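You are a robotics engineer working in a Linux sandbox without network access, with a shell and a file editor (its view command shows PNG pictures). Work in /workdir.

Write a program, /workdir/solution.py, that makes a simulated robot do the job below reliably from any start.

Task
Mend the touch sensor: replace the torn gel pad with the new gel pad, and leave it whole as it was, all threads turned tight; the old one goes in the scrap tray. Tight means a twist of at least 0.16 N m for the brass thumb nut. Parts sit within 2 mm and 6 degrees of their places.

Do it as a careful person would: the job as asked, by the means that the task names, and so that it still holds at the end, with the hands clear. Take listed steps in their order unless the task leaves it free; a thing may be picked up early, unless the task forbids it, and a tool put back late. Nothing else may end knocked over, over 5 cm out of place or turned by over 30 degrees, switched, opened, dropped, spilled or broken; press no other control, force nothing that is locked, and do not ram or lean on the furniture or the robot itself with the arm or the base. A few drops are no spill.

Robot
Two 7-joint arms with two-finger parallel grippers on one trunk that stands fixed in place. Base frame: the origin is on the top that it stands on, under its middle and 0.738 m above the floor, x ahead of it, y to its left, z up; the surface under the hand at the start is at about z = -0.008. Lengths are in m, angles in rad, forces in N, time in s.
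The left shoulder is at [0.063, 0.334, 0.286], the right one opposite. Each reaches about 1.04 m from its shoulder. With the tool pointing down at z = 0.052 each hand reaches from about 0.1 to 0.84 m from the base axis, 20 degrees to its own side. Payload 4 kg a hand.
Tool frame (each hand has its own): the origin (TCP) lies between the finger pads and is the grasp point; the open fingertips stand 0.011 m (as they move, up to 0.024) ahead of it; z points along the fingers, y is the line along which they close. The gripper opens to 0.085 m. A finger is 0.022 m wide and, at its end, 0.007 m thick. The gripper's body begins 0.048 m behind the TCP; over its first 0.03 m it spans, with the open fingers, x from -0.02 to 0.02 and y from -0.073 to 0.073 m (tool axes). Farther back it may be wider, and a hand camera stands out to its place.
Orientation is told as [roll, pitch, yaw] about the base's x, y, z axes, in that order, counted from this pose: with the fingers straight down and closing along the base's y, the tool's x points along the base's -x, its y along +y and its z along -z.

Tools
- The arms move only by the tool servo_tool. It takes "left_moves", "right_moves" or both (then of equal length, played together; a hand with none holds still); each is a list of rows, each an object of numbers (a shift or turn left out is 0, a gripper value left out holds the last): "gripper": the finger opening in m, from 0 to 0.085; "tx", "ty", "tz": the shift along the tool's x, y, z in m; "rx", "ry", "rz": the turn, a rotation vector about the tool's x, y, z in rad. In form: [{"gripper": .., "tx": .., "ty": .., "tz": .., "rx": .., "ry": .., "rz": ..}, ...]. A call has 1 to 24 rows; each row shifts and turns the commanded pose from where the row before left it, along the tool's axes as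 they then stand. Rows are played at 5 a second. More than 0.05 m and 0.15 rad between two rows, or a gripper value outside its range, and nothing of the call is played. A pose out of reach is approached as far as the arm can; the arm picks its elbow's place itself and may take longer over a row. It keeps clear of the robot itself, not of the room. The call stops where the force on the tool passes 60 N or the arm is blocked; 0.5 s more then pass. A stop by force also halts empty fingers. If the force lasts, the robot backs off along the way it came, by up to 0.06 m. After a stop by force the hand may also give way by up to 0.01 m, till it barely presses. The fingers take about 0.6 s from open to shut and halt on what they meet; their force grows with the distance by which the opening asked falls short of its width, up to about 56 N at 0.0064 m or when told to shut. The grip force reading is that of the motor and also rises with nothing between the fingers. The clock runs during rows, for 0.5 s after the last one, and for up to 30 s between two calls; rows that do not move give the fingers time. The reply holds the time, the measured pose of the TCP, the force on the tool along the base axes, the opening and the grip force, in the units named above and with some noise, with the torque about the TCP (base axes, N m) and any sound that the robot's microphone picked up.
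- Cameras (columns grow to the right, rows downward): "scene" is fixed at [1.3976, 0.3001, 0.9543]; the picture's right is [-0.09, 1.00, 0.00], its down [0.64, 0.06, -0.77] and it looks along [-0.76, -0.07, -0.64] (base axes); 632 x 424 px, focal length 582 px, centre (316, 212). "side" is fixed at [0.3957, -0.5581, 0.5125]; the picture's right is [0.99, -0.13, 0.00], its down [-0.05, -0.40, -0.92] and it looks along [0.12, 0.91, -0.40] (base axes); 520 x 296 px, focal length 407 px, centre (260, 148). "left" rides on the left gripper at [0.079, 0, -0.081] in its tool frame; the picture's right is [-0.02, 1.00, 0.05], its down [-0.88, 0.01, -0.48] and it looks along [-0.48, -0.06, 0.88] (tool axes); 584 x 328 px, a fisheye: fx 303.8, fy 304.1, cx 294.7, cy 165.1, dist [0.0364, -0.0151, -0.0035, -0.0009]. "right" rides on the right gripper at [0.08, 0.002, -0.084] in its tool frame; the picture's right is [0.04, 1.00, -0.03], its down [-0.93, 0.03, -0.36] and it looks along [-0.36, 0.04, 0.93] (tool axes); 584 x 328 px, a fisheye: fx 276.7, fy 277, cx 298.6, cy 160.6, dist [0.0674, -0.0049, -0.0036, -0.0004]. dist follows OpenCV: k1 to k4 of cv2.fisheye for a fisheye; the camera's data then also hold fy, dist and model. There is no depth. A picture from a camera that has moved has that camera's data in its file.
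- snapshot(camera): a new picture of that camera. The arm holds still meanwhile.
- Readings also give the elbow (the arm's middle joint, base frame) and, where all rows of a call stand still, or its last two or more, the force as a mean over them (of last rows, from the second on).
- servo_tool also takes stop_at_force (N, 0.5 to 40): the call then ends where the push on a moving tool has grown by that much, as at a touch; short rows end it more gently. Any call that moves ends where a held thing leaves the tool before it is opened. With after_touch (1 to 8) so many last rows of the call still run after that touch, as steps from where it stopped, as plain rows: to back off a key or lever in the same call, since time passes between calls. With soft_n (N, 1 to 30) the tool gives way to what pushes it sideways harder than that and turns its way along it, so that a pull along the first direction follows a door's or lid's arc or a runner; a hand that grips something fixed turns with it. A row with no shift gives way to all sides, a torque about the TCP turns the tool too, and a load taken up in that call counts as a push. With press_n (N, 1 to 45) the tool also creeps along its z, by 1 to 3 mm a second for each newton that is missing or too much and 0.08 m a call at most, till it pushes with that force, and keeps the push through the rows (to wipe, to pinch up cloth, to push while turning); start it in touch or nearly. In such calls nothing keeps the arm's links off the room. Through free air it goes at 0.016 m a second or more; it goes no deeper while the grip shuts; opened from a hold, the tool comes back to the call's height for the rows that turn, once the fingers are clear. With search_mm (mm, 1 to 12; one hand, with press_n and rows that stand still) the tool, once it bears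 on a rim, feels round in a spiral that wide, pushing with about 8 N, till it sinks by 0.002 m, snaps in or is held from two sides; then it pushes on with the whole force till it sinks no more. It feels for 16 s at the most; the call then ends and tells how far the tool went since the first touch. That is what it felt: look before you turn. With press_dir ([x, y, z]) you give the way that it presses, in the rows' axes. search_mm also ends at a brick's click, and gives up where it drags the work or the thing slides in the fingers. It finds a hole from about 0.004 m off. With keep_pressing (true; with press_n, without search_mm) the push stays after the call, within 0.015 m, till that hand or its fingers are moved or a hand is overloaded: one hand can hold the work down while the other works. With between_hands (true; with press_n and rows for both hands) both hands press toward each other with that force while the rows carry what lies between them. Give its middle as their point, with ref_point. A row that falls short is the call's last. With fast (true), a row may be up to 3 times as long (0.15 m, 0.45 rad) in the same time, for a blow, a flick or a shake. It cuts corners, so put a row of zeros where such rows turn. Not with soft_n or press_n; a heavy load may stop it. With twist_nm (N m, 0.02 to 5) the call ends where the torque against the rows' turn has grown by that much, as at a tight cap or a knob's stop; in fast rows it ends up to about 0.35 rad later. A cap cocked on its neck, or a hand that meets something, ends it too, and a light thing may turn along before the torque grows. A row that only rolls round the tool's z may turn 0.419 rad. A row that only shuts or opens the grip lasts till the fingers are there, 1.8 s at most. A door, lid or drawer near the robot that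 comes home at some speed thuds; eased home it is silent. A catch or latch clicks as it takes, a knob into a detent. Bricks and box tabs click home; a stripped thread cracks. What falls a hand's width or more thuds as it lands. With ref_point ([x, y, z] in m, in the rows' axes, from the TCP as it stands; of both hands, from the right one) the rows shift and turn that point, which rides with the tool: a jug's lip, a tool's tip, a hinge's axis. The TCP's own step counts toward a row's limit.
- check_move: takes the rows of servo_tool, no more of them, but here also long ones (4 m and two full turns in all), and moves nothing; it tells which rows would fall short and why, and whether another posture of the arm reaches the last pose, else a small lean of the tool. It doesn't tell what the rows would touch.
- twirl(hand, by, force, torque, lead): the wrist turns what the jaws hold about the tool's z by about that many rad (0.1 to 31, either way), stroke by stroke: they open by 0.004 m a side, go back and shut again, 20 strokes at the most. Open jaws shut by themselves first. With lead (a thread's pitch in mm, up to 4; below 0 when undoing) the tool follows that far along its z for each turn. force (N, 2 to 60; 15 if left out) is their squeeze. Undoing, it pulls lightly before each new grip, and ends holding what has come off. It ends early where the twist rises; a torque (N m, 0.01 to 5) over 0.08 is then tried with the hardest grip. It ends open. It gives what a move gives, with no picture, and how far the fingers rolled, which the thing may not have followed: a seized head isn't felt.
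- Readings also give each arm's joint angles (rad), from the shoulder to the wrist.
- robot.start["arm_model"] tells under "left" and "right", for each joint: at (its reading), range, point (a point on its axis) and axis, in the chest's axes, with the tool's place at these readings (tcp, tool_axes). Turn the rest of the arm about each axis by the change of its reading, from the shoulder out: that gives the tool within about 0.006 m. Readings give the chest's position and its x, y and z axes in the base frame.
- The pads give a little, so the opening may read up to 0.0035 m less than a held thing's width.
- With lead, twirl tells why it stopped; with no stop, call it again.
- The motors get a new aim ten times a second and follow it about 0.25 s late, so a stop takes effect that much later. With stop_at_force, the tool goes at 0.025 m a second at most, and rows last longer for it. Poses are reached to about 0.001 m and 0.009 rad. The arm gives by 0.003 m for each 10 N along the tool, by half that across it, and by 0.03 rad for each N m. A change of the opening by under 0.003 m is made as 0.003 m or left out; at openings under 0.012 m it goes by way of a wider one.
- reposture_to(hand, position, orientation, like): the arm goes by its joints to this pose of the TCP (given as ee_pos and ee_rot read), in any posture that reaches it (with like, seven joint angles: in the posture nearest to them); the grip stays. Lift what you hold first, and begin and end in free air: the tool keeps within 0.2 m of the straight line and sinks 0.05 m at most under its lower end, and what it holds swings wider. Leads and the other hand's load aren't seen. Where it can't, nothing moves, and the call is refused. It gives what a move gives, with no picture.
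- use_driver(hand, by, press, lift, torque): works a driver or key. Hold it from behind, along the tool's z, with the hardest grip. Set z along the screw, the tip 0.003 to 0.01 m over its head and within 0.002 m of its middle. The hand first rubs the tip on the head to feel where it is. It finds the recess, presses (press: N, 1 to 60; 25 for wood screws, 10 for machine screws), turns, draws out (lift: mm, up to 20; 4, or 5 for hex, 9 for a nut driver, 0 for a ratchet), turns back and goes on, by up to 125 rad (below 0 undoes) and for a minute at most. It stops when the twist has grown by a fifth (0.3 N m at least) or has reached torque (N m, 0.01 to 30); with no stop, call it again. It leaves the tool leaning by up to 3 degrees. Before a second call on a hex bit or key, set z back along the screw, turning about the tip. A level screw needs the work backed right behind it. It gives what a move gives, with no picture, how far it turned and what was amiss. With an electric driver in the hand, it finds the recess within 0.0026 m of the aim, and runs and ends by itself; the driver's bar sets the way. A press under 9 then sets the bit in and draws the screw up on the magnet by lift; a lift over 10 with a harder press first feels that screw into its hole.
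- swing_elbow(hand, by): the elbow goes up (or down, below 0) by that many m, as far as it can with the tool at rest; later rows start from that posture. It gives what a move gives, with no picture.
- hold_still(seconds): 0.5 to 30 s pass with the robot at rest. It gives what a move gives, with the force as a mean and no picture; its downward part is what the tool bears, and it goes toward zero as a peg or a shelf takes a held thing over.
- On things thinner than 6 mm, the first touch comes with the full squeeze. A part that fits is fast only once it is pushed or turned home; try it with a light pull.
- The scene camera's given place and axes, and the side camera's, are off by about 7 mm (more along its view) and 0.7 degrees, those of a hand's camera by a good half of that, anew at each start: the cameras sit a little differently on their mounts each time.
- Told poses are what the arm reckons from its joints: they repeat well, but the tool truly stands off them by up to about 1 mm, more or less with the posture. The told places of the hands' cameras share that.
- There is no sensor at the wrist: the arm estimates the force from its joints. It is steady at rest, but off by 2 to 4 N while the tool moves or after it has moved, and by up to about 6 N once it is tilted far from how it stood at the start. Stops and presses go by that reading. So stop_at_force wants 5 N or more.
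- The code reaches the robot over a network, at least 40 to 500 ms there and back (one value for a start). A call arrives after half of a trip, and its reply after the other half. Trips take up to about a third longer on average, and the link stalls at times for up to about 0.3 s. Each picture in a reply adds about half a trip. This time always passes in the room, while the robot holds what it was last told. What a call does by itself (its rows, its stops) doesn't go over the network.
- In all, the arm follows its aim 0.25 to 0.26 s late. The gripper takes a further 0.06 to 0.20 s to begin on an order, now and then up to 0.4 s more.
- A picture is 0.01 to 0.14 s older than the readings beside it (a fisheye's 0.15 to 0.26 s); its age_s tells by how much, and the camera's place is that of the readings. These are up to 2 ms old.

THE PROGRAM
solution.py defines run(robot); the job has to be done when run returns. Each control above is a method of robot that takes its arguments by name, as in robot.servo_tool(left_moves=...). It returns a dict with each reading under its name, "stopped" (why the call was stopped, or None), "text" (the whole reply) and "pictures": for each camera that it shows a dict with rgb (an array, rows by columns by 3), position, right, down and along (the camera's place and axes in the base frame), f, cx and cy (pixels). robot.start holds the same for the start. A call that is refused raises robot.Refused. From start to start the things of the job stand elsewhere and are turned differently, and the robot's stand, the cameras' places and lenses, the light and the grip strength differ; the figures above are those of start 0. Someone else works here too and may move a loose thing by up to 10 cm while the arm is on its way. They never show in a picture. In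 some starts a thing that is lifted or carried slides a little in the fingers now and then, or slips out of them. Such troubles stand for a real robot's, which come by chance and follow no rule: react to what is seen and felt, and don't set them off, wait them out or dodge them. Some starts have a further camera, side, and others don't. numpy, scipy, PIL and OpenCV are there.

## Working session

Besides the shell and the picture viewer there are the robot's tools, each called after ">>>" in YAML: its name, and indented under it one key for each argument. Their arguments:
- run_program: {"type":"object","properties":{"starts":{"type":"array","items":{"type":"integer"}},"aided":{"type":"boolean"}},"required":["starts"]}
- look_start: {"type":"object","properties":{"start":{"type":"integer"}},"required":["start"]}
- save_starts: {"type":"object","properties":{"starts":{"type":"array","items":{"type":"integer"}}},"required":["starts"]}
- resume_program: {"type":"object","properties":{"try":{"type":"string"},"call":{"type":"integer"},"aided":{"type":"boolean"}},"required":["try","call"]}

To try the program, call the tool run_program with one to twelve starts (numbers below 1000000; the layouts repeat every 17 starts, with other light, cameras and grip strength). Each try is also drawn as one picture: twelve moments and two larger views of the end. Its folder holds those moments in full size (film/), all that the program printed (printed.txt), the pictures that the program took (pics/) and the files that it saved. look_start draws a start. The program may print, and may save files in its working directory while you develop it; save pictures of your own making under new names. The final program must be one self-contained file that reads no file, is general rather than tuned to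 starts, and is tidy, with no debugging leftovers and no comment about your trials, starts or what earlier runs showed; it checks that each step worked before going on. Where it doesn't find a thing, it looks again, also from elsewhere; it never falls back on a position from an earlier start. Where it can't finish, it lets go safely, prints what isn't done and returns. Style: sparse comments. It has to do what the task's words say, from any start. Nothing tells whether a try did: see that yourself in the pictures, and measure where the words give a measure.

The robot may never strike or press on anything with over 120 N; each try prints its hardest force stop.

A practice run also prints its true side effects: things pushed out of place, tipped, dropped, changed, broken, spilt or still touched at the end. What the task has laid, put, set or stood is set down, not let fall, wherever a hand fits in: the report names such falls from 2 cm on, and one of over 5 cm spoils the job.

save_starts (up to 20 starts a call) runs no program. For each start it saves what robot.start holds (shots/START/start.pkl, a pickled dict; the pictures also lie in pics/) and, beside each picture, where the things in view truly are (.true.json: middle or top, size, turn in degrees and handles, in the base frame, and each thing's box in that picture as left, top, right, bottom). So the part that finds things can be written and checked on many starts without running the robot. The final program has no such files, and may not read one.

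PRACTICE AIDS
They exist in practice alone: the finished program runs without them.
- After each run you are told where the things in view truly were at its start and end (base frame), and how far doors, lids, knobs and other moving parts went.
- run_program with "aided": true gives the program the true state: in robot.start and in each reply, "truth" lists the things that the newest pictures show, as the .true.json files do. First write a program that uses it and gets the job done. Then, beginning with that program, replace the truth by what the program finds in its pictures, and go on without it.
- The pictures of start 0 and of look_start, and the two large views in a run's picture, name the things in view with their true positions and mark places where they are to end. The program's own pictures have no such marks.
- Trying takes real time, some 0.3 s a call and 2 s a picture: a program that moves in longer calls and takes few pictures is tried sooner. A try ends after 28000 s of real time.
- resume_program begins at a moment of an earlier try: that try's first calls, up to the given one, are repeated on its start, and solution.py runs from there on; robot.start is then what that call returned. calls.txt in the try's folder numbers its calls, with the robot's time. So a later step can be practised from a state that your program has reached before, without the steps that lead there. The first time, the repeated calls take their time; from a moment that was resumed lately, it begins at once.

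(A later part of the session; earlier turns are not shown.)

View /tmp/a.png

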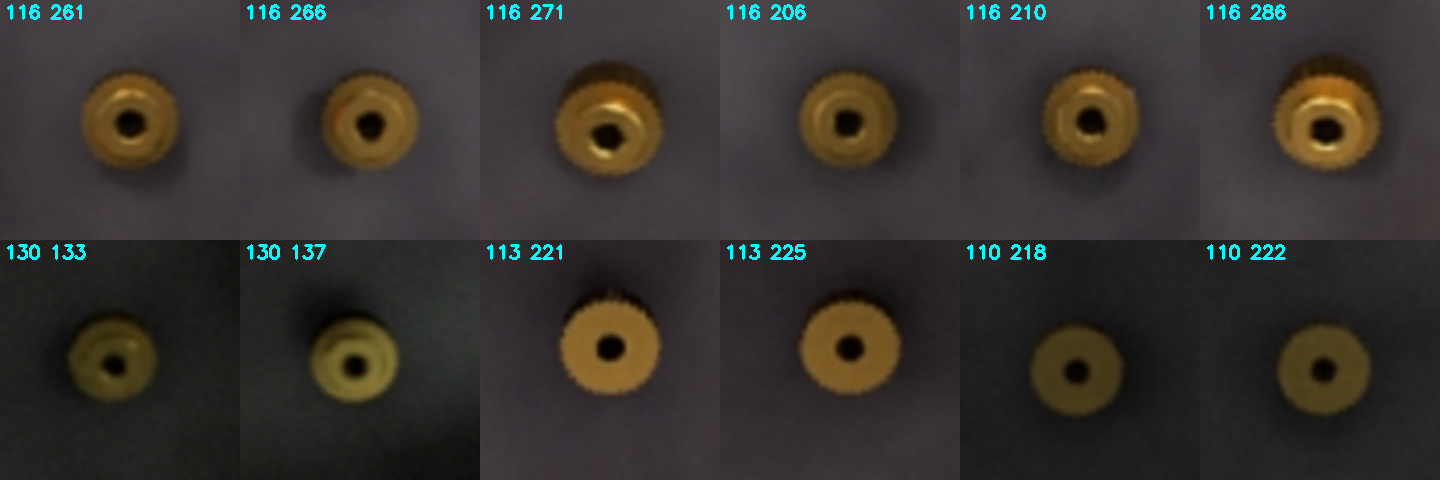

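```bash
cd /workdir && wc -l src/* && cat src/a_geom.py src/b_view.py src/c_shapes.py
```

```text
  177 src/a_geom.py
   72 src/b_view.py
  153 src/c_shapes.py
  115 src/d_fit.py
  188 src/e_find.py
  203 src/f_arm.py
  390 src/g_bench.py
  356 src/h_job.py
 1654 total
"""Replace the gel pad of the touch sensor."""
import heapq
import itertools
from collections import namedtuple
from contextlib import suppress

import cv2
import numpy as np
from scipy import ndimage
from scipy.spatial.transform import Rotation

MM = 0.001
UP = np.array([0.0, 0.0, 1.0])
FINGERS_DOWN = np.diag([-1.0, 1.0, -1.0, 1.0])
TALLEST, TALLEST_LOOSE = 0.29, 0.075


class Trouble(Exception):
    """A step went wrong, and may be tried again."""


class Lost(Exception):
    """The job cannot go on."""


# ---------------------------------------------------------------- geometry

def frame(position=(0, 0, 0), turn=(0, 0, 0)):
    T = np.eye(4)
    T[:3, :3] = Rotation.from_rotvec(turn).as_matrix()
    T[:3, 3] = position
    return T


def level(position, yaw=0.0):
    return frame(position, (0, 0, yaw))


def tool(position, yaw, lean=0.0, slant=0.0):
    """Fingers down, leaning about the line along which they close; that line may slant."""
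    return level(position, yaw) @ frame(turn=(slant, 0, 0)) @ frame(turn=(0, lean, 0)) @ FINGERS_DOWN


def between(A, B, share):
    T = A @ frame(turn=turn_of(inv(A) @ B) * share)
    T[:3, 3] += (B - A)[:3, 3] * share
    return T


def raised(T, dz):
    return frame((0, 0, dz)) @ T


def at_height(T, z):
    return raised(T, z - T[2, 3])


def inv(T):
    return np.linalg.inv(T)


def apply(T, points):
    return np.asarray(points) @ T[:3, :3].T + T[:3, 3]


def turn_of(T):
    return Rotation.from_matrix(T[:3, :3]).as_rotvec()


def turn_between(A, B):
    return norm(turn_of(inv(A) @ B))


def yaw_of(T):
    """Heading, read off the y axis so that it holds for a pitched tool too."""
    return np.arctan2(-T[0, 1], T[1, 1])


def tilt_of(T):
    return np.arccos(np.clip(T[2, 2], -1, 1))


def lean_of(T):
    return np.arctan2(T[2, 0], -T[2, 2])


def slant_of(T):
    return np.arcsin(np.clip(T[2, 1], -1, 1))


def all_round(count):
    return np.arange(count) * 2 * np.pi / count


def wrap(angle, period=2 * np.pi):
    return (angle + period / 2) % period - period / 2


def norm(v):
    return np.linalg.norm(v, axis=-1)


def apart(A, B):
    return norm(A[:2, 3] - B[:2, 3])


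def cheapest(options):
    """The items of (cost, item) pairs, by rising cost."""
    return [item for _, item in sorted(options, key=lambda option: option[0])]


def least_cost(options):
    return min(cost for cost, _ in options)


def best_first(options, extra):
    """(cost, item) pairs by rising cost, after adding an extra cost that is reckoned only as far as needed."""
    heap = [(cost, k, False, item) for k, (cost, item) in enumerate(options) if np.isfinite(cost)]
    heapq.heapify(heap)
    while heap and np.isfinite(heap[0][0]):
        cost, k, whole, item = heapq.heappop(heap)
        if whole:
            yield cost, item
        else:
            heapq.heappush(heap, (cost + extra(item), k, True, item))


def box(half_x, half_y, z0, z1, x=0.0, y=0.0):
    return np.array([[x - half_x, y - half_y, z0], [x + half_x, y + half_y, z1]])


def corners(b):
    return np.array(list(itertools.product(*b.T)))


def lattice(b, step):
    axes = [np.linspace(lo, hi, int((hi - lo) / step) + 2) for lo, hi in b.T]
    return np.stack(np.meshgrid(*axes), -1).reshape(-1, 3)


def square_grid(centre, radius, cell):
    count = int(radius / cell)
    axis = np.arange(-count, count + 1) * cell
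    return centre + np.stack(np.meshgrid(axis, axis, [0]), -1)[:, :, 0]


def grown(solids, margin):
    return [(T, b + np.outer([-1, 1], np.ones(3) * margin)) for T, b in solids]


def crossing(starts, ends, solid):
    """The fractions of their way at which lines enter and leave a (pose, box) solid."""
    back, b = inv(solid[0]), solid[1]
    start = apply(back, starts)
    way = apply(back, ends) - start
    way[np.abs(way) < 1e-9] = 1e-9
    t0, t1 = (b[0] - start) / way, (b[1] - start) / way
    return np.maximum(np.minimum(t0, t1).max(-1), 0), np.minimum(np.maximum(t0, t1).min(-1), 1)


def behind(points, eye, solids):
    hidden, length = np.zeros(points.shape[:-1], bool), norm(points - eye)
    for solid in solids:
        enter, leave = crossing(eye, points, solid)
        hidden |= (leave - enter) * length > 0.3 * MM
    return hidden


def tops(points, solids):
    """The height of the highest solid over or under each point."""
    top, flat = np.full(points.shape[:-1], -1.0), points * [1, 1, 0]
    for solid in solids:
        enter, leave = crossing(flat + UP, flat - UP, solid)
        top = np.where(leave > enter, np.maximum(top, 1 - 2 * enter), top)
    return top


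# ---------------------------------------------------------------- cameras

def tip_reach(gap):
    """How far the fingertips stand ahead of the TCP at this opening."""
    return 0.0112 + 0.05715 * (np.sqrt(1 - (gap / 0.1143 - 0.096) ** 2) - 0.7627)


def hand_boxes(gap):
    tip, half = tip_reach(gap), gap / 2
    boxes = [box(0.022, 0.066 + gap / 10, -0.08, -0.04)]
    for side in (-1, 1):
        boxes += [box(0.012, 0.005, tip - 0.012, tip, y=side * (half + 0.0045)),
                  box(0.013, 0.009, tip - 0.036, tip - 0.012, y=side * (half + 0.0085)),
                  box(0.02, 0.021, -0.04, tip - 0.036, y=side * (half + 0.019))]
    return boxes


class View:
    """A picture with its camera. A hand camera shares its arm's mount correction."""

    def __init__(self, picture, arm=None):
        self.rgb = np.asarray(picture["rgb"], np.float32)
        self.told = frame(picture["position"])
        axes = np.column_stack([picture[k] for k in ("right", "down", "along")])
        self.told[:3, :3] = Rotation.from_matrix(axes).as_matrix()
        self.focal = np.array([picture["f"], picture.get("fy", picture["f"])])
        self.centre = np.array([picture["cx"], picture["cy"]])
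        self.dist = picture["dist"] if picture.get("model") == "fisheye" else None
        self.fix = arm.fix if arm else np.eye(4)
        self.hand = [(arm.pose, b) for b in hand_boxes(arm.gap)] if arm else []

    @property
    def pose(self):
        return self.told @ self.fix

    @property
    def eye(self):
        return self.pose[:3, 3]

    def bend(self, angle):
        return angle * np.polyval([*self.dist[::-1], 1], angle ** 2)

    def project(self, points):
        p = apply(inv(self.pose), points)
        if self.dist is None:
            gain = 1 / np.maximum(p[..., 2], 1e-3)
        else:
            r = np.hypot(p[..., 0], p[..., 1]) + 1e-12
            gain = self.bend(np.minimum(np.arctan2(r, p[..., 2]), 1.4)) / r
        return p[..., :2] * gain[..., None] * self.focal + self.centre

    def on_plane(self, pixel, z):
        xy = (np.asarray(pixel, float) - self.centre) / self.focal
        if self.dist is not None:
            angles = np.linspace(0, 1.4, 600)
            r = norm(xy)[..., None] + 1e-12
            xy = xy / r * np.tan(np.interp(r, self.bend(angles), angles))
        ray = np.concatenate([xy, np.ones_like(xy[..., :1])], -1) @ self.pose[:3, :3].T
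        return self.eye + ray * (z - self.eye[2]) / np.minimum(ray[..., 2:], -1e-3)

    def covers(self, pixels, margin=2):
        size = np.array(self.rgb.shape[1::-1])
        return ((pixels >= margin) & (pixels <= size - 1 - margin)).all(-1)

    def sees(self, points, solids=()):
        return self.covers(self.project(points)) & ~behind(points, self.eye, [*solids, *self.hand])


def sample(image, pixels):
    return ndimage.map_coordinates(image, [pixels[..., 1], pixels[..., 0]], order=1, mode="nearest")


# ---------------------------------------------------------------- part models

def rectangle(half_x, half_y, z, corner=1.0, side=1, hole=False):
    """Edge samples: the place, and the normals of the two faces that meet there."""
    rows = []
    for axis, sign in itertools.product((0, 1), (-1, 1)):
        across, along = (half_x, half_y)[axis], (half_y, half_x)[axis] - corner - 1
        for t in np.linspace(-along, along, int(along / 1.8) + 2):
            place, normal = [t, t, z], [0, 0, 0]
            place[axis], normal[axis] = sign * across, -sign if hole else sign
            rows.append([*place, *normal, 0, 0, side])
    return rows


def circle(radius, z, x=0.0, y=0.0, side=1, hole=False):
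    out = -1 if hole else 1
    angles = all_round(32 if radius > 8 else 12)
    return [[x + radius * c, y + radius * s, z, out * c, out * s, 0, 0, 0, side]
            for c, s in zip(np.cos(angles), np.sin(angles))]


def mirrored(*places):
    return [[sx * x, sy * y, z] for x, y, z in places for sx in (-1, 1) for sy in (-1, 1)]


def uprights(x, y, *heights):
    return [[*p, np.sign(p[0]), 0, 0, 0, np.sign(p[1]), 0] for z in heights for p in mirrored((x, y, z))]


def barrel(radius, *heights):
    """Edge samples between the narrow facets of a round wall."""
    def out(angle):
        return np.array([np.cos(angle), np.sin(angle), 0])

    return [[*radius * out(a) + z * UP, *out(a - np.pi / 24), *out(a + np.pi / 24)] for a in all_round(24) for z in heights]


def windowed(colour, thickness, half_x, half_y, seat):
    end, bar = 25 + half_x / 2, 13 + half_y / 2
    return dict(
        colour=colour, size=(100, 52, thickness), tips=1.3, seat=seat, proud=6.5, tilts=(0.22, 0.6, 1.0),
        edges=rectangle(50.2, 26.2, thickness + 0.2, 4) + rectangle(half_x, half_y, thickness, hole=True)
        + circle(3.3, thickness, 40, hole=True) + circle(3.3, thickness, -40, hole=True),
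        face=mirrored((44, 16, thickness), (30, 18, thickness), (30, 6, thickness), (18, 22, thickness)),
        boxes=[box(50 - end, 26, 0, thickness, x=s * end) for s in (-1, 1)]
        + [box(half_x, 26 - bar, 0, thickness, y=s * bar) for s in (-1, 1)],
        grips=[(0, 0, 0, 52, 0), (25, 0, 0, 52, 3), (-25, 0, 0, 52, 3)]
        + [(s * end, 0, 90, 50 - half_x, 7) for s in (-1, 1)] + [(0, s * bar, 0, 26 - half_y, 7) for s in (-1, 1)])


# In mm at scale 1, from the middle of each part's foot.
#   tips: height of the fingertips in the grip     grips: x, y, heading in degrees, width, cost
#   seat: height of the foot in the whole sensor   proud: any higher over its seat, and it has caught
#   tilts: angles at which it may lie after a fall
STUD_X, STUD_TOP = 40, 81
DRAWINGS = {
    "base": dict(
        colour="pale", size=(160, 110, 57),
        edges=sum((circle(4.15, 10.9, x, y) for x, y, _ in mirrored((71.2, 46.2, 0))), rectangle(80.2, 55.4, 7.9)),
        face=mirrored((72, 25, 8), (72, 8, 8), (50, 47, 8), (20, 47, 8)),
        boxes=[box(80, 55, 0, 8), box(59.4, 35.4, 8, 47), box(56, 32, 47, 57),
               box(3, 3, 57, STUD_TOP, STUD_X), box(3, 3, 57, STUD_TOP, -STUD_X)]),
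    "hood": dict(
        colour="orange", size=(118.8, 70.8, 68), tips=50.5, seat=48, proud=7, tilts=(0.22, 0.6, 1.0),
        edges=rectangle(59.2, 35, 48) + rectangle(59.6, 35.4, 0.3, side=-1),
        face=mirrored((48, 24, 48), (48, 8, 48), (30, 26, 48)),
        boxes=[box(59.2, 35, 0, 48), box(25, 8, 48, 68)],
        grips=[(0, 0, 0, 16, 0), (0, 0, 90, 50, 10)]),
    "nut": dict(
        colour="brass", size=(22, 22, 15), tips=2, seat=74, proud=8.2, tilts=(0.35, np.pi / 2, 1.85, np.pi),
        edges=circle(10.9, 15.3) + 2 * circle(3.1, 15.2, hole=True)
        + barrel(11.2, *np.linspace(5.5, 13.5, 8)) + circle(10.9, 4, side=-1)
        + barrel(7, 1, 2, 3) + circle(7, 0, side=-1) + 2 * circle(3.1, 0, side=-1, hole=True),
        face=mirrored((7, 2.5, 11), (2.5, 7, 11)),
        boxes=[box(10.9, 1, 4, 15), box(9.5, 5.5, 4, 15), box(5.5, 9.5, 4, 15), box(5, 5, 0, 4)],
        grips=[(0, 0, 0, 22, 0)]),
    "plate": windowed("metal", 8, 18.5, 13.5, 66),
    "ring": windowed("green", 9, 22.3, 17.3, 57),
    "pad": dict(
        colour="pale", size=(44, 34, 24), tips=4.8, seat=53.5, proud=1.5,
        tilts=(0.45, 0.9, np.pi / 2, 1.94, 2.35, 2.75, np.pi),
        edges=rectangle(22.15, 17.25, 12) + rectangle(22.1, 17.1, 0, side=-1) + uprights(22.1, 17.1, 3, 5, 7, 9),
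        face=mirrored((12, 8, 22), (7, 8, 22), (2, 8, 22)),
        boxes=[box(22, 17, 0, 12), box(17.5, 12.5, 12, 24)],
        grips=[(0, 0, 0, 34, 0), (0, 0, 90, 44, 4)]),
}
Grasp = namedtuple("Grasp", "cost width pose")


class Part:
    def __init__(self, name, kind):
        self.name, self.kind, self.drawing = name, kind, DRAWINGS[kind]
        self.colour = self.drawing["colour"]
        self.pose = self.seat = None
        self.strayed = self.fastened = False
        self.resize(1.0)

    def resize(self, scale):
        self.scale = scale
        points, self.walls, self.caps = np.hsplit(np.array(self.drawing["edges"], float), 3)
        self.points, self.tangents = points * scale * MM, np.cross(self.caps, self.walls)
        self.tangents /= norm(self.tangents)[:, None]
        self.sharp = (self.walls * self.caps).sum(1) < 0.5
        for key in ("size", "face", "boxes", "tips", "proud"):
            setattr(self, key, np.array(self.drawing.get(key, 0)) * scale * MM)
        self.middle = self.size * UP / 2
        self.body = np.vstack([lattice(b, self.size[0] / 8) for b in self.boxes])

    @property
    def seated(self):
        off = inv(self.seat) @ self.pose
        askew = 0 if self.kind == "nut" else abs(wrap(yaw_of(off), np.pi))
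        return max(norm(off[:2, 3]), abs(off[2, 3])) < 1.5 * MM and max(askew, tilt_of(off)) < 0.06

    @property
    def on_stud(self):
        return self.kind == "nut" and apart(self.pose, self.seat) < 2.5 * MM and tilt_of(self.pose) < 0.3

    @property
    def flat(self):
        return tilt_of(self.pose) < 0.01

    @property
    def toppled(self):
        return self.kind in ("nut", "pad") and tilt_of(self.pose) > 0.8

    def solids(self, pose=None):
        return [(self.pose if pose is None else pose, b) for b in self.boxes]

    def postures(self):
        """Ways in which it may lie on a level spot, upright first."""
        axes = np.eye(3)[1:2] if self.kind == "nut" else np.eye(3)[:2]
        poses = [frame(turn=axis * tilt) @ frame(-self.middle) for axis in axes for tilt in self.drawing["tilts"]]
        return [np.eye(4), *(raised(T, -apply(T, self.body)[:, 2].min()) for T in poses)]

    def grasps(self, to_turn):
        """The ways to take it as it lies, with the tool's pose in its frame; only along its axis if it is to turn."""
        unit, grips = self.scale * MM, [(*grip, 0) for grip in self.drawing["grips"]]
        shifts = (0, 5 * MM, -5 * MM) if self.kind in ("nut", "pad") and not to_turn else [0]
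        if self.kind == "nut" and self.toppled:
            grips += [(0, 0, 0, self.drawing["size"][2], 0, side * np.pi / 2) for side in (-1, 1)]
        for (x, y, heading, width, cost, slant), back, shift in itertools.product(grips, (0, 180), shifts):
            yaw, width = np.radians(heading + back), width * unit
            if self.toppled:
                places = [(100 * (6 * MM - depth), tool(self.boxes[0].mean(0), yaw, lean, slant) @ frame(UP * depth))
                          for lean in all_round(24) for depth in np.linspace(6 * MM, 0.01 - self.size[0] / 3, 3)]
            else:
                places = [(1200 * rise, tool((x * unit, y * unit, self.tips + rise + 0.011 * abs(lean)), yaw, lean))
                          for lean in ([0] if to_turn else (0, 0.2, -0.2, 0.4, -0.4, 0.6)) for rise in (0, 2.5 * MM)]
            for extra, tips in places:
                yield Grasp(cost + extra + 800 * abs(shift), width, tips @ frame((shift, 0, -tip_reach(width))))
```

```bash
cd /workdir && cat src/d_fit.py src/e_find.py
```

```text
# ---------------------------------------------------------------- fitting the models to pictures

def colours_at(view, pixels):
    return np.stack([sample(view.rgb[..., c], pixels) for c in range(3)], -1)


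def rim_seen(eye, part, pose):
    """The edge samples that the part itself does not hide."""
    points = apply(pose, part.points)
    to_eye = (eye - points) @ pose[:3, :3]
    wall, cap, along = ((to_eye * axis).sum(1) / norm(to_eye) for axis in (part.walls, part.caps, part.tangents))
    shown = (wall * cap < 0) | (part.sharp & (np.minimum(wall, cap) >= 0))
    return np.flatnonzero(shown & (abs(along) < 0.85) & ~behind(points, eye, part.solids(pose)))


def outline(view, part, pose, others=()):
    """The edge samples that the view shows: their indices, pixels and normals."""
    index, R = rim_seen(view.eye, part, pose), pose[:3, :3]
    index = index[view.sees(apply(pose, part.points[index]), others)]
    points = apply(pose, part.points[index])
    pixels = view.project(points)
    along = view.project(points + part.tangents[index] @ R.T * 0.2 * MM) - pixels
    normals = np.column_stack([-along[:, 1], along[:, 0]]) / (norm(along)[:, None] + 1e-9)
    return index, pixels, normals


def match_edges(view, part, pose, reach, others=()):
    """For each visible sample, the colour step across it that lies within reach (in pixels)."""
    index, pixels, normals = outline(view, part, pose, others)
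    steps = np.arange(-reach - 1.5, reach + 1.51, 0.5)
    along = normals[:, ::-1] * [1, -1]
    line = pixels[:, None] + steps[:, None] * normals[:, None]
    profile = np.mean([colours_at(view, line + k * along[:, None]) for k in (-1, 0, 1)], 0)
    slope = norm(profile[:, 2:] - profile[:, :-2])
    before, here, after = slope[:, :-2], slope[:, 1:-1], slope[:, 2:]
    steps = steps[2:-2]
    peaks = np.where((here >= before) & (here > after) & (here > 5), here / (here + 25), 0)
    best = (np.arange(len(index)), (peaks * np.exp(-(steps / reach) ** 2)).argmax(1))
    curve = np.minimum(before[best] - 2 * here[best] + after[best], -1e-6)
    offset = steps[best[1]] + np.clip(0.25 * (before[best] - after[best]) / curve, -0.5, 0.5)
    return index, pixels + offset[:, None] * normals, normals, peaks[best]


FLAT, FREE = (0, 1, 5), (0, 1, 2, 3, 4, 5)
SCALE, MOUNT = (6,), (7, 8, 9, 10, 11, 12)


def fit(sights, pose, free=FLAT, reaches=(5, 3, 2, 2)):
    """Refine a pose on sights of (view, part, the part's place in that pose, other solids).

    SCALE and MOUNT among the free values also adjust the parts' size and the camera's mount.
    """
    free = list(free)
    spread = np.array([0.01] * 3 + [0.15] * 3 + [0.05] + [0.005] * 3 + [0.01] * 3)[free]
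    fix, parts = sights[0][0].fix, {sight[1] for sight in sights}

    def placed(T, part, place):
        return T @ frame(np.array(place) * part.scale * MM)

    def moved(x):
        axes = level(pose[:3, 3], yaw_of(pose))
        return axes @ frame(x[:3], x[3:6]) @ inv(axes) @ pose

    for reach in reaches:
        matches = [match_edges(v, p, placed(pose, p, place), reach, o) for v, p, place, o in sights]
        strength = np.concatenate([m[3] for m in matches])
        if np.count_nonzero(strength) < 8:
            break
        old_fix = fix.copy()

        def errors(x):
            fix[:] = old_fix @ frame(x[7:10], x[10:13])
            T = moved(x) @ np.diag([1 + x[6]] * 3 + [1])
            return np.concatenate([
                ((v.project(apply(placed(T, p, place), p.points[index])) - found) * normals).sum(1)
                for (v, p, place, _), (index, found, normals, _) in zip(sights, matches)])

        x = np.zeros(13)
        error = errors(x)
        J = np.column_stack([(errors(1e-5 * np.eye(13)[k]) - error) / 1e-5 for k in free])
        for soft in (0.6, 0.4, 0.25, 0.25):
            weight = strength / (1 + ((error + J @ x[free]) / (soft * reach)) ** 2)
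            x[free] = -np.linalg.solve((J.T * weight) @ J + np.diag(spread ** -2), (J.T * weight) @ error)
        errors(x)
        pose = moved(x)
        if x[6]:
            for part in parts:
                part.resize(part.scale * (1 + x[6]))
    return pose


def fit_part(views, part, pose, others=(), **options):
    return fit([(view, part, (0, 0, 0), others) for view in views], pose, **options)


def edge_hits(view, part, pose, others):
    """How well each visible sample of the outline lies on an edge of the picture, and its normal."""
    index, found, normals, strength = match_edges(view, part, pose, 2, others)
    off = norm(found - view.project(apply(pose, part.points[index])))
    return np.clip(strength / 0.35, 0, 1) * np.clip(2 - off / 0.8, 0, 1), normals


def agreement(view, part, pose, others=()):
    """The share of the part's outline that lies on edges of the picture."""
    hits, _ = edge_hits(view, part, pose, others)
    return hits.sum() / max(len(hits), 0.2 * part.sharp.sum())


def least_agreement(view, part, pose, others):
    """That share in the worst direction, which is small for a mere stripe."""
    hits, normals = edge_hits(view, part, pose, others)
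    weights = (normals @ [np.cos(all_round(12) / 2), np.sin(all_round(12) / 2)]) ** 2
    return (hits @ weights / (weights.sum(0) + 1e-6)).min()


# ---------------------------------------------------------------- finding things

def coloured(rgb, colour):
    hsv = cv2.cvtColor(np.float32(rgb).reshape(-1, 1, 3) / 255, cv2.COLOR_RGB2HSV)
    hue, saturation, value = np.moveaxis(hsv.reshape(np.shape(rgb)), -1, 0)
    if colour == "pale":
        return (saturation < 0.33) & (value > 0.28)
    if colour == "metal":
        return ~coloured(rgb, "green") & (saturation < 0.65) & (value > 0.28)
    low, high, least = {"orange": (10, 37, 0.55), "yellow": (34, 70, 0.55),
                        "green": (105, 178, 0.25), "brass": (25, 66, 0.3)}[colour]
    match = (hue > low) & (hue < high) & (saturation > least) & (value > 0.1)
    return match | (value > 0.93) if colour == "brass" else match


def blobs(view, colour):
    mask = coloured(cv2.GaussianBlur(view.rgb, (0, 0), 0.8), colour).astype(np.uint8)
    mask = cv2.morphologyEx(mask, cv2.MORPH_OPEN, np.ones((3, 3)))
    contours, _ = cv2.findContours(mask, cv2.RETR_EXTERNAL, cv2.CHAIN_APPROX_NONE)
    return sorted((c for c in contours if cv2.contourArea(c) > 100), key=cv2.contourArea, reverse=True)


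def hood_places(views):
    """Rough places of orange things of the hood's size, the likeliest first."""
    found = []
    for view in views:
        for blob in blobs(view, "orange"):
            place = view.on_plane(blob[:, 0].mean(0), 0.075)
            area = cv2.contourArea(blob) * (norm(place - view.eye) / view.focal[0]) ** 2
            if 0.003 < area < 0.018 and norm(place) < 1.0:
                around = place + lattice(box(0.015, 0.015, -0.01, 0.01), 0.01)
                votes = sum((coloured(colours_at(v, v.project(around)), "orange") & v.sees(around)).mean()
                            for v in views)
                found.append((-votes * min(area, 0.007) ** 2, place))
    places = []
    for place in cheapest(found):
        if all(norm(place - other) > 0.07 for other in places):
            places.append(place)
    return places


def footprint(view, colour, foot, top, smallest, largest):
    """Pose and size of an upright coloured box that is wholly in view, or None."""
    for blob in blobs(view, colour):
        if not view.covers(blob[:, 0]).all():
            continue
        low, high = (cv2.convexHull(np.float32(view.on_plane(blob[:, 0], z)[:, :2] / MM)) for z in (foot, top))
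        area, common = cv2.intersectConvexConvex(low, high)
        if area <= 0:
            continue
        centre, sides, degrees = cv2.minAreaRect(common)
        size = np.sort(sides)[::-1] * MM
        if (size > smallest).all() and (size < largest).all() and area > 0.85 * np.prod(sides):
            yaw = np.radians(degrees + (90 if sides[0] < sides[1] else 0))
            return level((centre[0] * MM, centre[1] * MM, foot), yaw), size
    return None


def edge_field(view, grid, others):
    """Edge directions, as doubled angles, of the picture laid flat on the grid."""
    pixels = np.float32(view.project(grid))
    image = cv2.GaussianBlur(cv2.remap(view.rgb, pixels, None, cv2.INTER_LINEAR), (0, 0), 0.8)
    gradient = cv2.Sobel(image, -1, 1, 0) / 8 + 1j * cv2.Sobel(image, -1, 0, 1) / 8
    field = (gradient ** 2).sum(-1) / ((np.abs(gradient) ** 2).sum(-1) + 80)
    coarse = view.sees(grid[::3, ::3], others)
    seen = np.kron(coarse, np.ones((3, 3)))[:len(grid), :len(grid)] * view.covers(pixels, 4)
    return np.float32(field.real * seen), np.float32(field.imag * seen)


def search(view, part, spot, posture, radius, others, keep):
    """Turn and slide the part about a spot to where its outline meets the most edges; gives (cost, pose)."""
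    yaws = all_round(2 * int(10 + 200 * part.size[0]))
    if abs(posture[2, 2]) > 0.999:
        yaws = yaws[:1 if part.kind == "nut" else len(yaws) // 2]
    guesses = [level(spot, yaw) @ posture for yaw in yaws]
    centre = apply(guesses[0], part.middle)
    cell = max(1.1 * norm(centre - view.eye) / view.focal[0], part.size[0] / 55)
    shifts = int(radius / cell)
    grid = square_grid(centre, radius + 1.2 * norm(part.size), cell)
    real, imaginary = edge_field(view, grid, others)
    span, found = 2 * shifts + 1, []
    for guess in guesses:
        points, R = apply(guess, part.points), guess[:3, :3]
        index = rim_seen(view.eye, part, guess)
        index = index[::max(1, len(index) // 50)]
        if len(index) < 12:
            continue
        flat, ahead = (view.eye + (p - view.eye) * (centre[2] - view.eye[2]) / (p[:, 2:] - view.eye[2])
                       for p in (points[index], points[index] + part.tangents[index] @ R.T * MM))
        angles = 2 * np.arctan2(*(ahead - flat).T[1::-1]) + np.pi
        cells = np.clip(np.round((flat - grid[0, 0]) / cell).astype(int) - shifts, 0, len(grid) - span)
        score = np.zeros((span, span), np.float32)
        for (j, i, _), angle in zip(cells, np.float32(angles)):
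            score += real[i:i + span, j:j + span] * np.cos(angle)
            score += imaginary[i:i + span, j:j + span] * np.sin(angle)
        for _ in range(max(2, keep // len(guesses))):
            _, peak, _, (j, i) = cv2.minMaxLoc(score)
            found.append((peak / len(index), frame(((j - shifts) * cell, (i - shifts) * cell, 0)) @ guess))
            cv2.circle(score, (j, i), 8, -99, -1)
    kept = []
    for peak, pose in sorted(found, key=lambda item: -item[0]):
        if sum(apart(pose, other) < 0.01 for _, other in kept) < 3 and looks_like(view, part, pose, others):
            kept.append((-peak, pose))
            if len(kept) == keep:
                break
    return kept


def looks_like(view, part, pose, others=()):
    points = apply(pose, part.face)
    points = points[view.sees(points, others)]
    return len(points) > 2 and coloured(colours_at(view, view.project(points)), part.colour).mean() > 0.65


def shows_tear(view, pad, pose):
    points = apply(pose, lattice(box(10, 5, 24, 24), 1) * pad.scale * MM)
    grey = colours_at(view, view.project(points)).mean(-1)
    return np.percentile(grey, 6) < 0.65 * np.percentile(grey, 70)


def tray_solids(pose, size):
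    x, y = size / 2
    walls = [b for s in (-1, 1) for b in (box(0.003, y, 0, 0.025, x=s * (x - 0.003)),
                                          box(x, 0.003, 0, 0.025, y=s * (y - 0.003)))]
    return [(pose, b) for b in (box(x, y, -0.004, -0.001), *walls)]


def tray_shown(view, pose, size, others):
    points = apply(pose, lattice(box(*size / 2 - 0.01, 0, 0), 0.008))
    points = points[view.sees(points, others + grown(view.hand, 0.004))]
    note("   tray shown", len(points), coloured(colours_at(view, view.project(points)), "yellow").mean())
    return len(points) > 10 and coloured(colours_at(view, view.project(points)), "yellow").mean() > 0.75


def plain(view):
    """Pixels without an edge or a strong colour."""
    smooth = cv2.GaussianBlur(view.rgb, (0, 0), 1.5)
    light = np.log(smooth.mean(-1) + 30)
    slope = np.hypot(cv2.Sobel(light, -1, 1, 0), cv2.Sobel(light, -1, 0, 1)) / 8
    return (slope < 0.03) & (np.ptp(smooth, axis=-1) < 0.3 * smooth.max(-1) + 12)


class Table:
    """Where the bare table top is, as far as it is seen around the sensor."""

    CELL = 0.005

    def __init__(self, views, sensor, solids):
        self.grid = square_grid(sensor[:3, 3], 0.6, self.CELL)
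        solids = grown(solids, 0.008)
        near = norm(self.grid - sensor[:3, 3]) < 0.15
        votes = np.zeros(self.grid.shape[:2])
        for view in views:
            pixels = view.project(self.grid)
            seen = view.sees(self.grid, solids + grown(view.hand, 0.004))
            grey = sample(cv2.GaussianBlur(view.rgb.mean(-1), (0, 0), 1.5), pixels)
            usual = np.median(grey[seen & near])
            even = seen & (sample(cv2.erode(np.float32(plain(view)), np.ones((3, 3))), pixels) > 0.5)
            patches, _ = ndimage.label(even & (grey < 2.2 * usual + 20))
            seeds = np.bincount(patches[near & (grey < 1.3 * usual)], minlength=1)
            bare = np.isin(patches, 1 + np.flatnonzero(seeds[1:] > 20))
            votes += bare * 2.0 - seen
        covered = np.all([behind(self.grid, v.eye, grown(solids, 0.012)) for v in views], 0)
        pieces, _ = ndimage.label(ndimage.binary_opening((votes > 0) | covered, iterations=2))
        self.mask = pieces == pieces[len(pieces) // 2, len(pieces) // 2]
        specks, _ = ndimage.label(~self.mask)
        self.mask |= np.bincount(specks.ravel())[specks] < 25
        self.inside = ndimage.distance_transform_edt(self.mask) * self.CELL
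        self.outside = ndimage.distance_transform_edt(~self.mask) * self.CELL
        # What is not bare table may rise like the leaflet does, which leans away from the sensor.
        crossed = self.read(1.0 * (self.inside < 0.02), np.linspace(sensor[:3, 3], self.grid, 60)).mean(0)
        depth = np.maximum(self.outside, crossed * norm(self.grid - sensor[:3, 3]) - 0.025)
        self.hazard = np.where(self.mask, -1, np.minimum(1.6 * (depth - 0.004), TALLEST))

    def read(self, layer, points):
        return sample(layer, (points - self.grid[0, 0]) / self.CELL)

    def patches(self, view, part, solids):
        """Pixels amid patches of the part's colour that stand out on the table, those nearest to its size first."""
        pixels = view.project(self.grid)
        rgb, seen = colours_at(view, pixels), self.mask & view.sees(self.grid, solids + grown(view.hand, 0.004))
        usual = np.median(rgb[seen], 0) if seen.any() else 0
        labels, count = ndimage.label(seen & coloured(rgb, part.colour) & ((rgb - 1.4 * usual).max(-1) > 10))
        shares = np.bincount(labels.ravel()) * self.CELL ** 2 / np.prod(part.size[:2])
        return cheapest((abs(np.log(shares[k])), pixels[labels == k].mean(0))
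                        for k in range(1, count + 1) if 0.15 < shares[k] < 5)
```

```bash
cd /workdir && cat src/f_arm.py
```

```text
# ---------------------------------------------------------------- the arms

def rows_along(poses):
    steps = [inv(A) @ B for A, B in zip(poses, poses[1:])]
    return [dict(zip(("tx", "ty", "tz", "rx", "ry", "rz"), map(float, [*S[:3, 3], *turn_of(S)]))) for S in steps]


class Arm:
    WRIST = np.array([0, 0, -0.31])
    UPPER_ARM, FOREARM = 0.42, 0.314
    BEHIND_HAND = np.vstack([lattice(box(0.03, 0.035, -0.11, -0.065, x=0.085), 0.015),
                             lattice(box(0.048, 0.048, -0.25, -0.1), 0.04),
                             lattice(box(0.065, 0.065, -0.37, -0.25), 0.05)])

    def __init__(self, robot, hand):
        self.robot, self.hand = robot, hand
        model = robot.start["arm_model"][hand]
        self.shoulder = np.add(robot.start["chest position"], [*model["point"][0][:2], model["point"][1][2]])
        self.sense = np.sign(model["axis"][0][2])
        self.snapped = False
        self.read(robot.start)
        self.forget_aim()
        self.mount = inv(self.pose) @ View(robot.start["pictures"][hand]).told
        self.fix = np.eye(4)
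        self.stowed = False

    def read(self, reply):
        keys = "ee_pos", "ee_rot", "finger_gap", "grasp_force", "joint angles", "elbow"
        position, angles, self.gap, self.squeeze, self.joints, self.elbow = (reply[f"{self.hand}_{k}"] for k in keys)
        self.pose = frame(position, Rotation.from_euler("xyz", angles).as_rotvec()) @ FINGERS_DOWN
        self.stopped, self.text = reply["stopped"] or "", reply["text"]
        self.snapped |= "snap" in self.text

    def forget_aim(self, strained=False):
        """Go on from the measured pose. Under strain the commanded one lies elsewhere, as the next move shows."""
        self.aim, self.readings = self.pose, 0 if strained else 1

    def bearing(self, point):
        return np.arctan2(*(point - self.shoulder)[1::-1])

    def twist(self, pose):
        """The wrist's roll, from the middle of its range."""
        return wrap(yaw_of(pose) - self.bearing(apply(pose, self.WRIST)) - np.pi)

    def strain(self, pose):
        """How awkward a pose is: twisted, leaning, far, near, or with a straight wrist. Infinite if out of reach."""
        if pose[2, 2] > -0.4 or abs(slant_of(pose)) > 0.95:
            return np.inf
        wrist, twist = apply(pose, self.WRIST) - self.shoulder, abs(self.twist(pose))
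        span, radius = norm(wrist), norm(wrist[:2])
        if not 0.26 < span < 0.71 or radius < 0.17 or twist > 2.4:
            return np.inf
        forearm = np.arcsin(wrist[2] / span) - np.arccos(
            (self.FOREARM ** 2 + span ** 2 - self.UPPER_ARM ** 2) / (2 * self.FOREARM * span))
        out = np.array([*wrist[:2] / radius, 0])
        along, under = np.cos(forearm) * out + np.sin(forearm) * UP, np.sin(forearm) * out - np.cos(forearm) * UP
        x, y, z = pose[:3, :3].T
        bend = np.arccos(min(1, along @ z))
        swivel, roll = np.abs(np.arctan2([out[0] * z[1] - out[1] * z[0], along @ y], [under @ z, along @ x]))
        if not 0.1 < bend < 1.95 or swivel > 1.2 + min(1, bend) or roll > 2.7:
            return np.inf
        return (0.5 * twist ** 2 + 3 * abs(lean_of(pose)) + 6 * abs(slant_of(pose)) + 2 * max(0, swivel - 1)
                + 30 * max(0, span - 0.66) + 8 * max(0, 0.4 - bend))

    def raise_elbow(self, slack=0.3):
        wrist = apply(self.pose, self.WRIST) - self.shoulder
        upright, plane = np.cross(wrist, UP), np.cross(wrist, self.elbow - self.shoulder)
        if upright @ plane < np.cos(slack) * norm(upright) * norm(plane):
            before = self.pose
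            self.read(self.robot.swing_elbow(hand=self.hand, by=0.3))
            note(norm((before - self.pose)[:3, 3]) > 0.002 and ("   elbow moved the tool", (before - self.pose)[:3, 3]))
            self.forget_aim()

    def sweep(self, start, end):
        """Poses from start to end that wind the wrist the right way and keep off the arm's own base."""
        roll = self.sense * self.joints[6]
        a, b = ([*(apply(T, self.WRIST) - self.shoulder), self.twist(T), lean_of(T), slant_of(T)]
                for T in (start, end))
        a[3] = roll + wrap(a[3] - roll)
        count = min(16, int(max(apart(start, end) / 0.039, norm(np.subtract(a, b)[3:]) / 0.25)) + 1)
        nearest, poses = min(0.3, norm(a[:2]), norm(b[:2])), []
        for x, y, z, twist, lean, slant in np.linspace(a, b, count + 1)[1:-1]:
            out = max(1, nearest / np.hypot(x, y))
            wrist = self.shoulder + [x * out, y * out, z]
            poses.append(tool(wrist, self.bearing(wrist) + np.pi + twist, lean, slant) @ frame(-self.WRIST))
        return [start, *poses, end]

    def can_follow(self, poses):
        try:
            reply = self.robot.check_move(**{f"{self.hand}_moves": rows_along([self.aim, *poses])})
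        except self.robot.Refused:
            return False
        note("short" in reply["text"] and ("   check", reply["text"][:150], poses[-1][:3, 3]))
        return "short" not in reply["text"]

    def servo(self, rows, **options):
        self.read(self.robot.servo_tool(**{f"{self.hand}_moves": rows}, **options))
        if self.stopped:
            self.forget_aim()

    def move(self, *goals, gap=None, step=0.04, rest=0, touch=None):
        """Go through the goals. With touch (N), tell whether something was met on the way."""
        path = [self.aim]
        for goal in goals:
            start, change = path[-1], inv(path[-1]) @ goal
            count = int(np.ceil(max(norm(change[:3, 3]) / step, norm(turn_of(change)) / 0.135, 0.1)))
            path += [between(start, goal, (k + 1) / count) for k in range(count)]
        path += path[-1:] * rest
        for first in range(1, len(path), 24):
            piece = path[first:first + 24]
            rows = rows_along([self.aim, *piece])
            if gap is not None:
                rows[0]["gripper"] = float(gap)
            self.aim = piece[-1]
            self.servo(rows, **({"stop_at_force": touch} if touch else {}))
            if touch and "force" in self.stopped:
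                return True
            if self.stopped:
                raise Trouble(self.stopped)
            if not touch:
                self.check_aim()
        return False

    def check_aim(self):
        miss = inv(self.aim) @ self.pose
        if self.readings and (norm(miss[:3, 3]) > 4 * MM or norm(turn_of(miss)) > 0.028):
            self.forget_aim(strained=True)
            note("   miss", miss[:3, 3], turn_of(miss))
            raise Trouble("the arm fell short")
        # Rows add to the commanded pose, which the readings only scatter around.
        self.readings += 1
        self.aim = between(self.aim, self.pose, 1 / min(self.readings, 12))

    def touch_down(self, goal, step=2 * MM, beyond=0.012, early=MM):
        """Sink to the goal and beyond until something bears the tool; a stop that comes early must repeat."""
        for _ in range(4):
            before = self.pose[2, 3]
            if not self.move(raised(goal, -beyond), step=step, touch=7):
                return False
            note("   touch at", round((self.pose - goal)[2, 3] / MM, 1), np.round((self.pose - goal)[:2, 3] / MM, 1))
            if not goal[2, 3] + early < self.pose[2, 3] < before - MM:
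                break
        return True

    def press(self, force, **options):
        self.servo([{"tz": 0.0}] * 8, press_n=force, **options)
        note("   press", force, options, self.pose[:3, 3], self.stopped[28:70], self.text.split("first touch")[1:])
        self.forget_aim(strained=not self.stopped)

    def pull_up(self, rise, tries):
        """Rise slowly, and aim higher while something holds the tool back; tells whether it got away."""
        enough = self.pose[2, 3] + 0.6 * rise
        for _ in range(tries):
            self.servo(rows_along([raised(self.aim, dz) for dz in np.linspace(0, rise, 13)]) + [{"tz": 0.0}] * 4)
            if self.stopped or self.pose[2, 3] > enough:
                break
        note("   pull", (self.pose[2, 3] - enough + 0.6 * rise) / MM, self.stopped, self.text.split(self.hand + "_contact_force")[1][:24])
        self.forget_aim(strained=not self.stopped)
        if "left the tool" in self.stopped:
            raise Trouble(self.stopped)
        return self.pose[2, 3] > enough

    def grip(self, gap):
        self.servo([{"gripper": float(np.clip(gap, 0, 0.085))}, {"tz": 0.0}, {"tz": 0.0}])

    def twirl(self, **options):
        self.read(self.robot.twirl(hand=self.hand, **options))
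        note("   twirl", options, self.pose[:3, 3], self.gap, self.stopped, self.text.split("fingers rolled")[-1][:8])
        self.forget_aim()

    def reposture(self, radius, height, lean):
        """Untwist the arm, with the wrist at that radius and height and at its present bearing."""
        bearing = self.bearing(apply(self.pose, self.WRIST))
        wrist = apply(level(self.shoulder * [1, 1, 0], bearing), (radius, 0, height))
        pose = tool(wrist, bearing + np.pi, lean) @ frame(-self.WRIST)
        if self.pose[2, 3] < 0.4:
            with suppress(Trouble):
                self.move(at_height(self.aim, 0.42))
        self.read(self.robot.reposture_to(
            hand=self.hand, position=pose[:3, 3].tolist(),
            orientation=Rotation.from_matrix((pose @ FINGERS_DOWN)[:3, :3]).as_euler("xyz").tolist(),
            like=[float(self.sense * bearing), 0.2, 0.0, 1.2, 0.0, 1.2, 0.0]))
        note("   reposture", self.hand, self.joints, self.stopped)
        self.forget_aim()

    def stow(self):
        if not self.stowed:
            self.reposture(0.2, 0.9, 1.2)
            self.stowed = True

    def unstow(self):
        self.reposture(0.38, 0.73, 0.2)
        self.stowed = False

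    def untangle(self):
        """Undo a flip of the shoulder or the wrist."""
        if max(abs(self.joints[2]), abs(self.joints[4])) > 1.6 or self.joints[5] < 0:
            self.unstow()

    def view(self):
        return View(self.robot.snapshot(camera=self.hand)["pictures"][self.hand], self)
```

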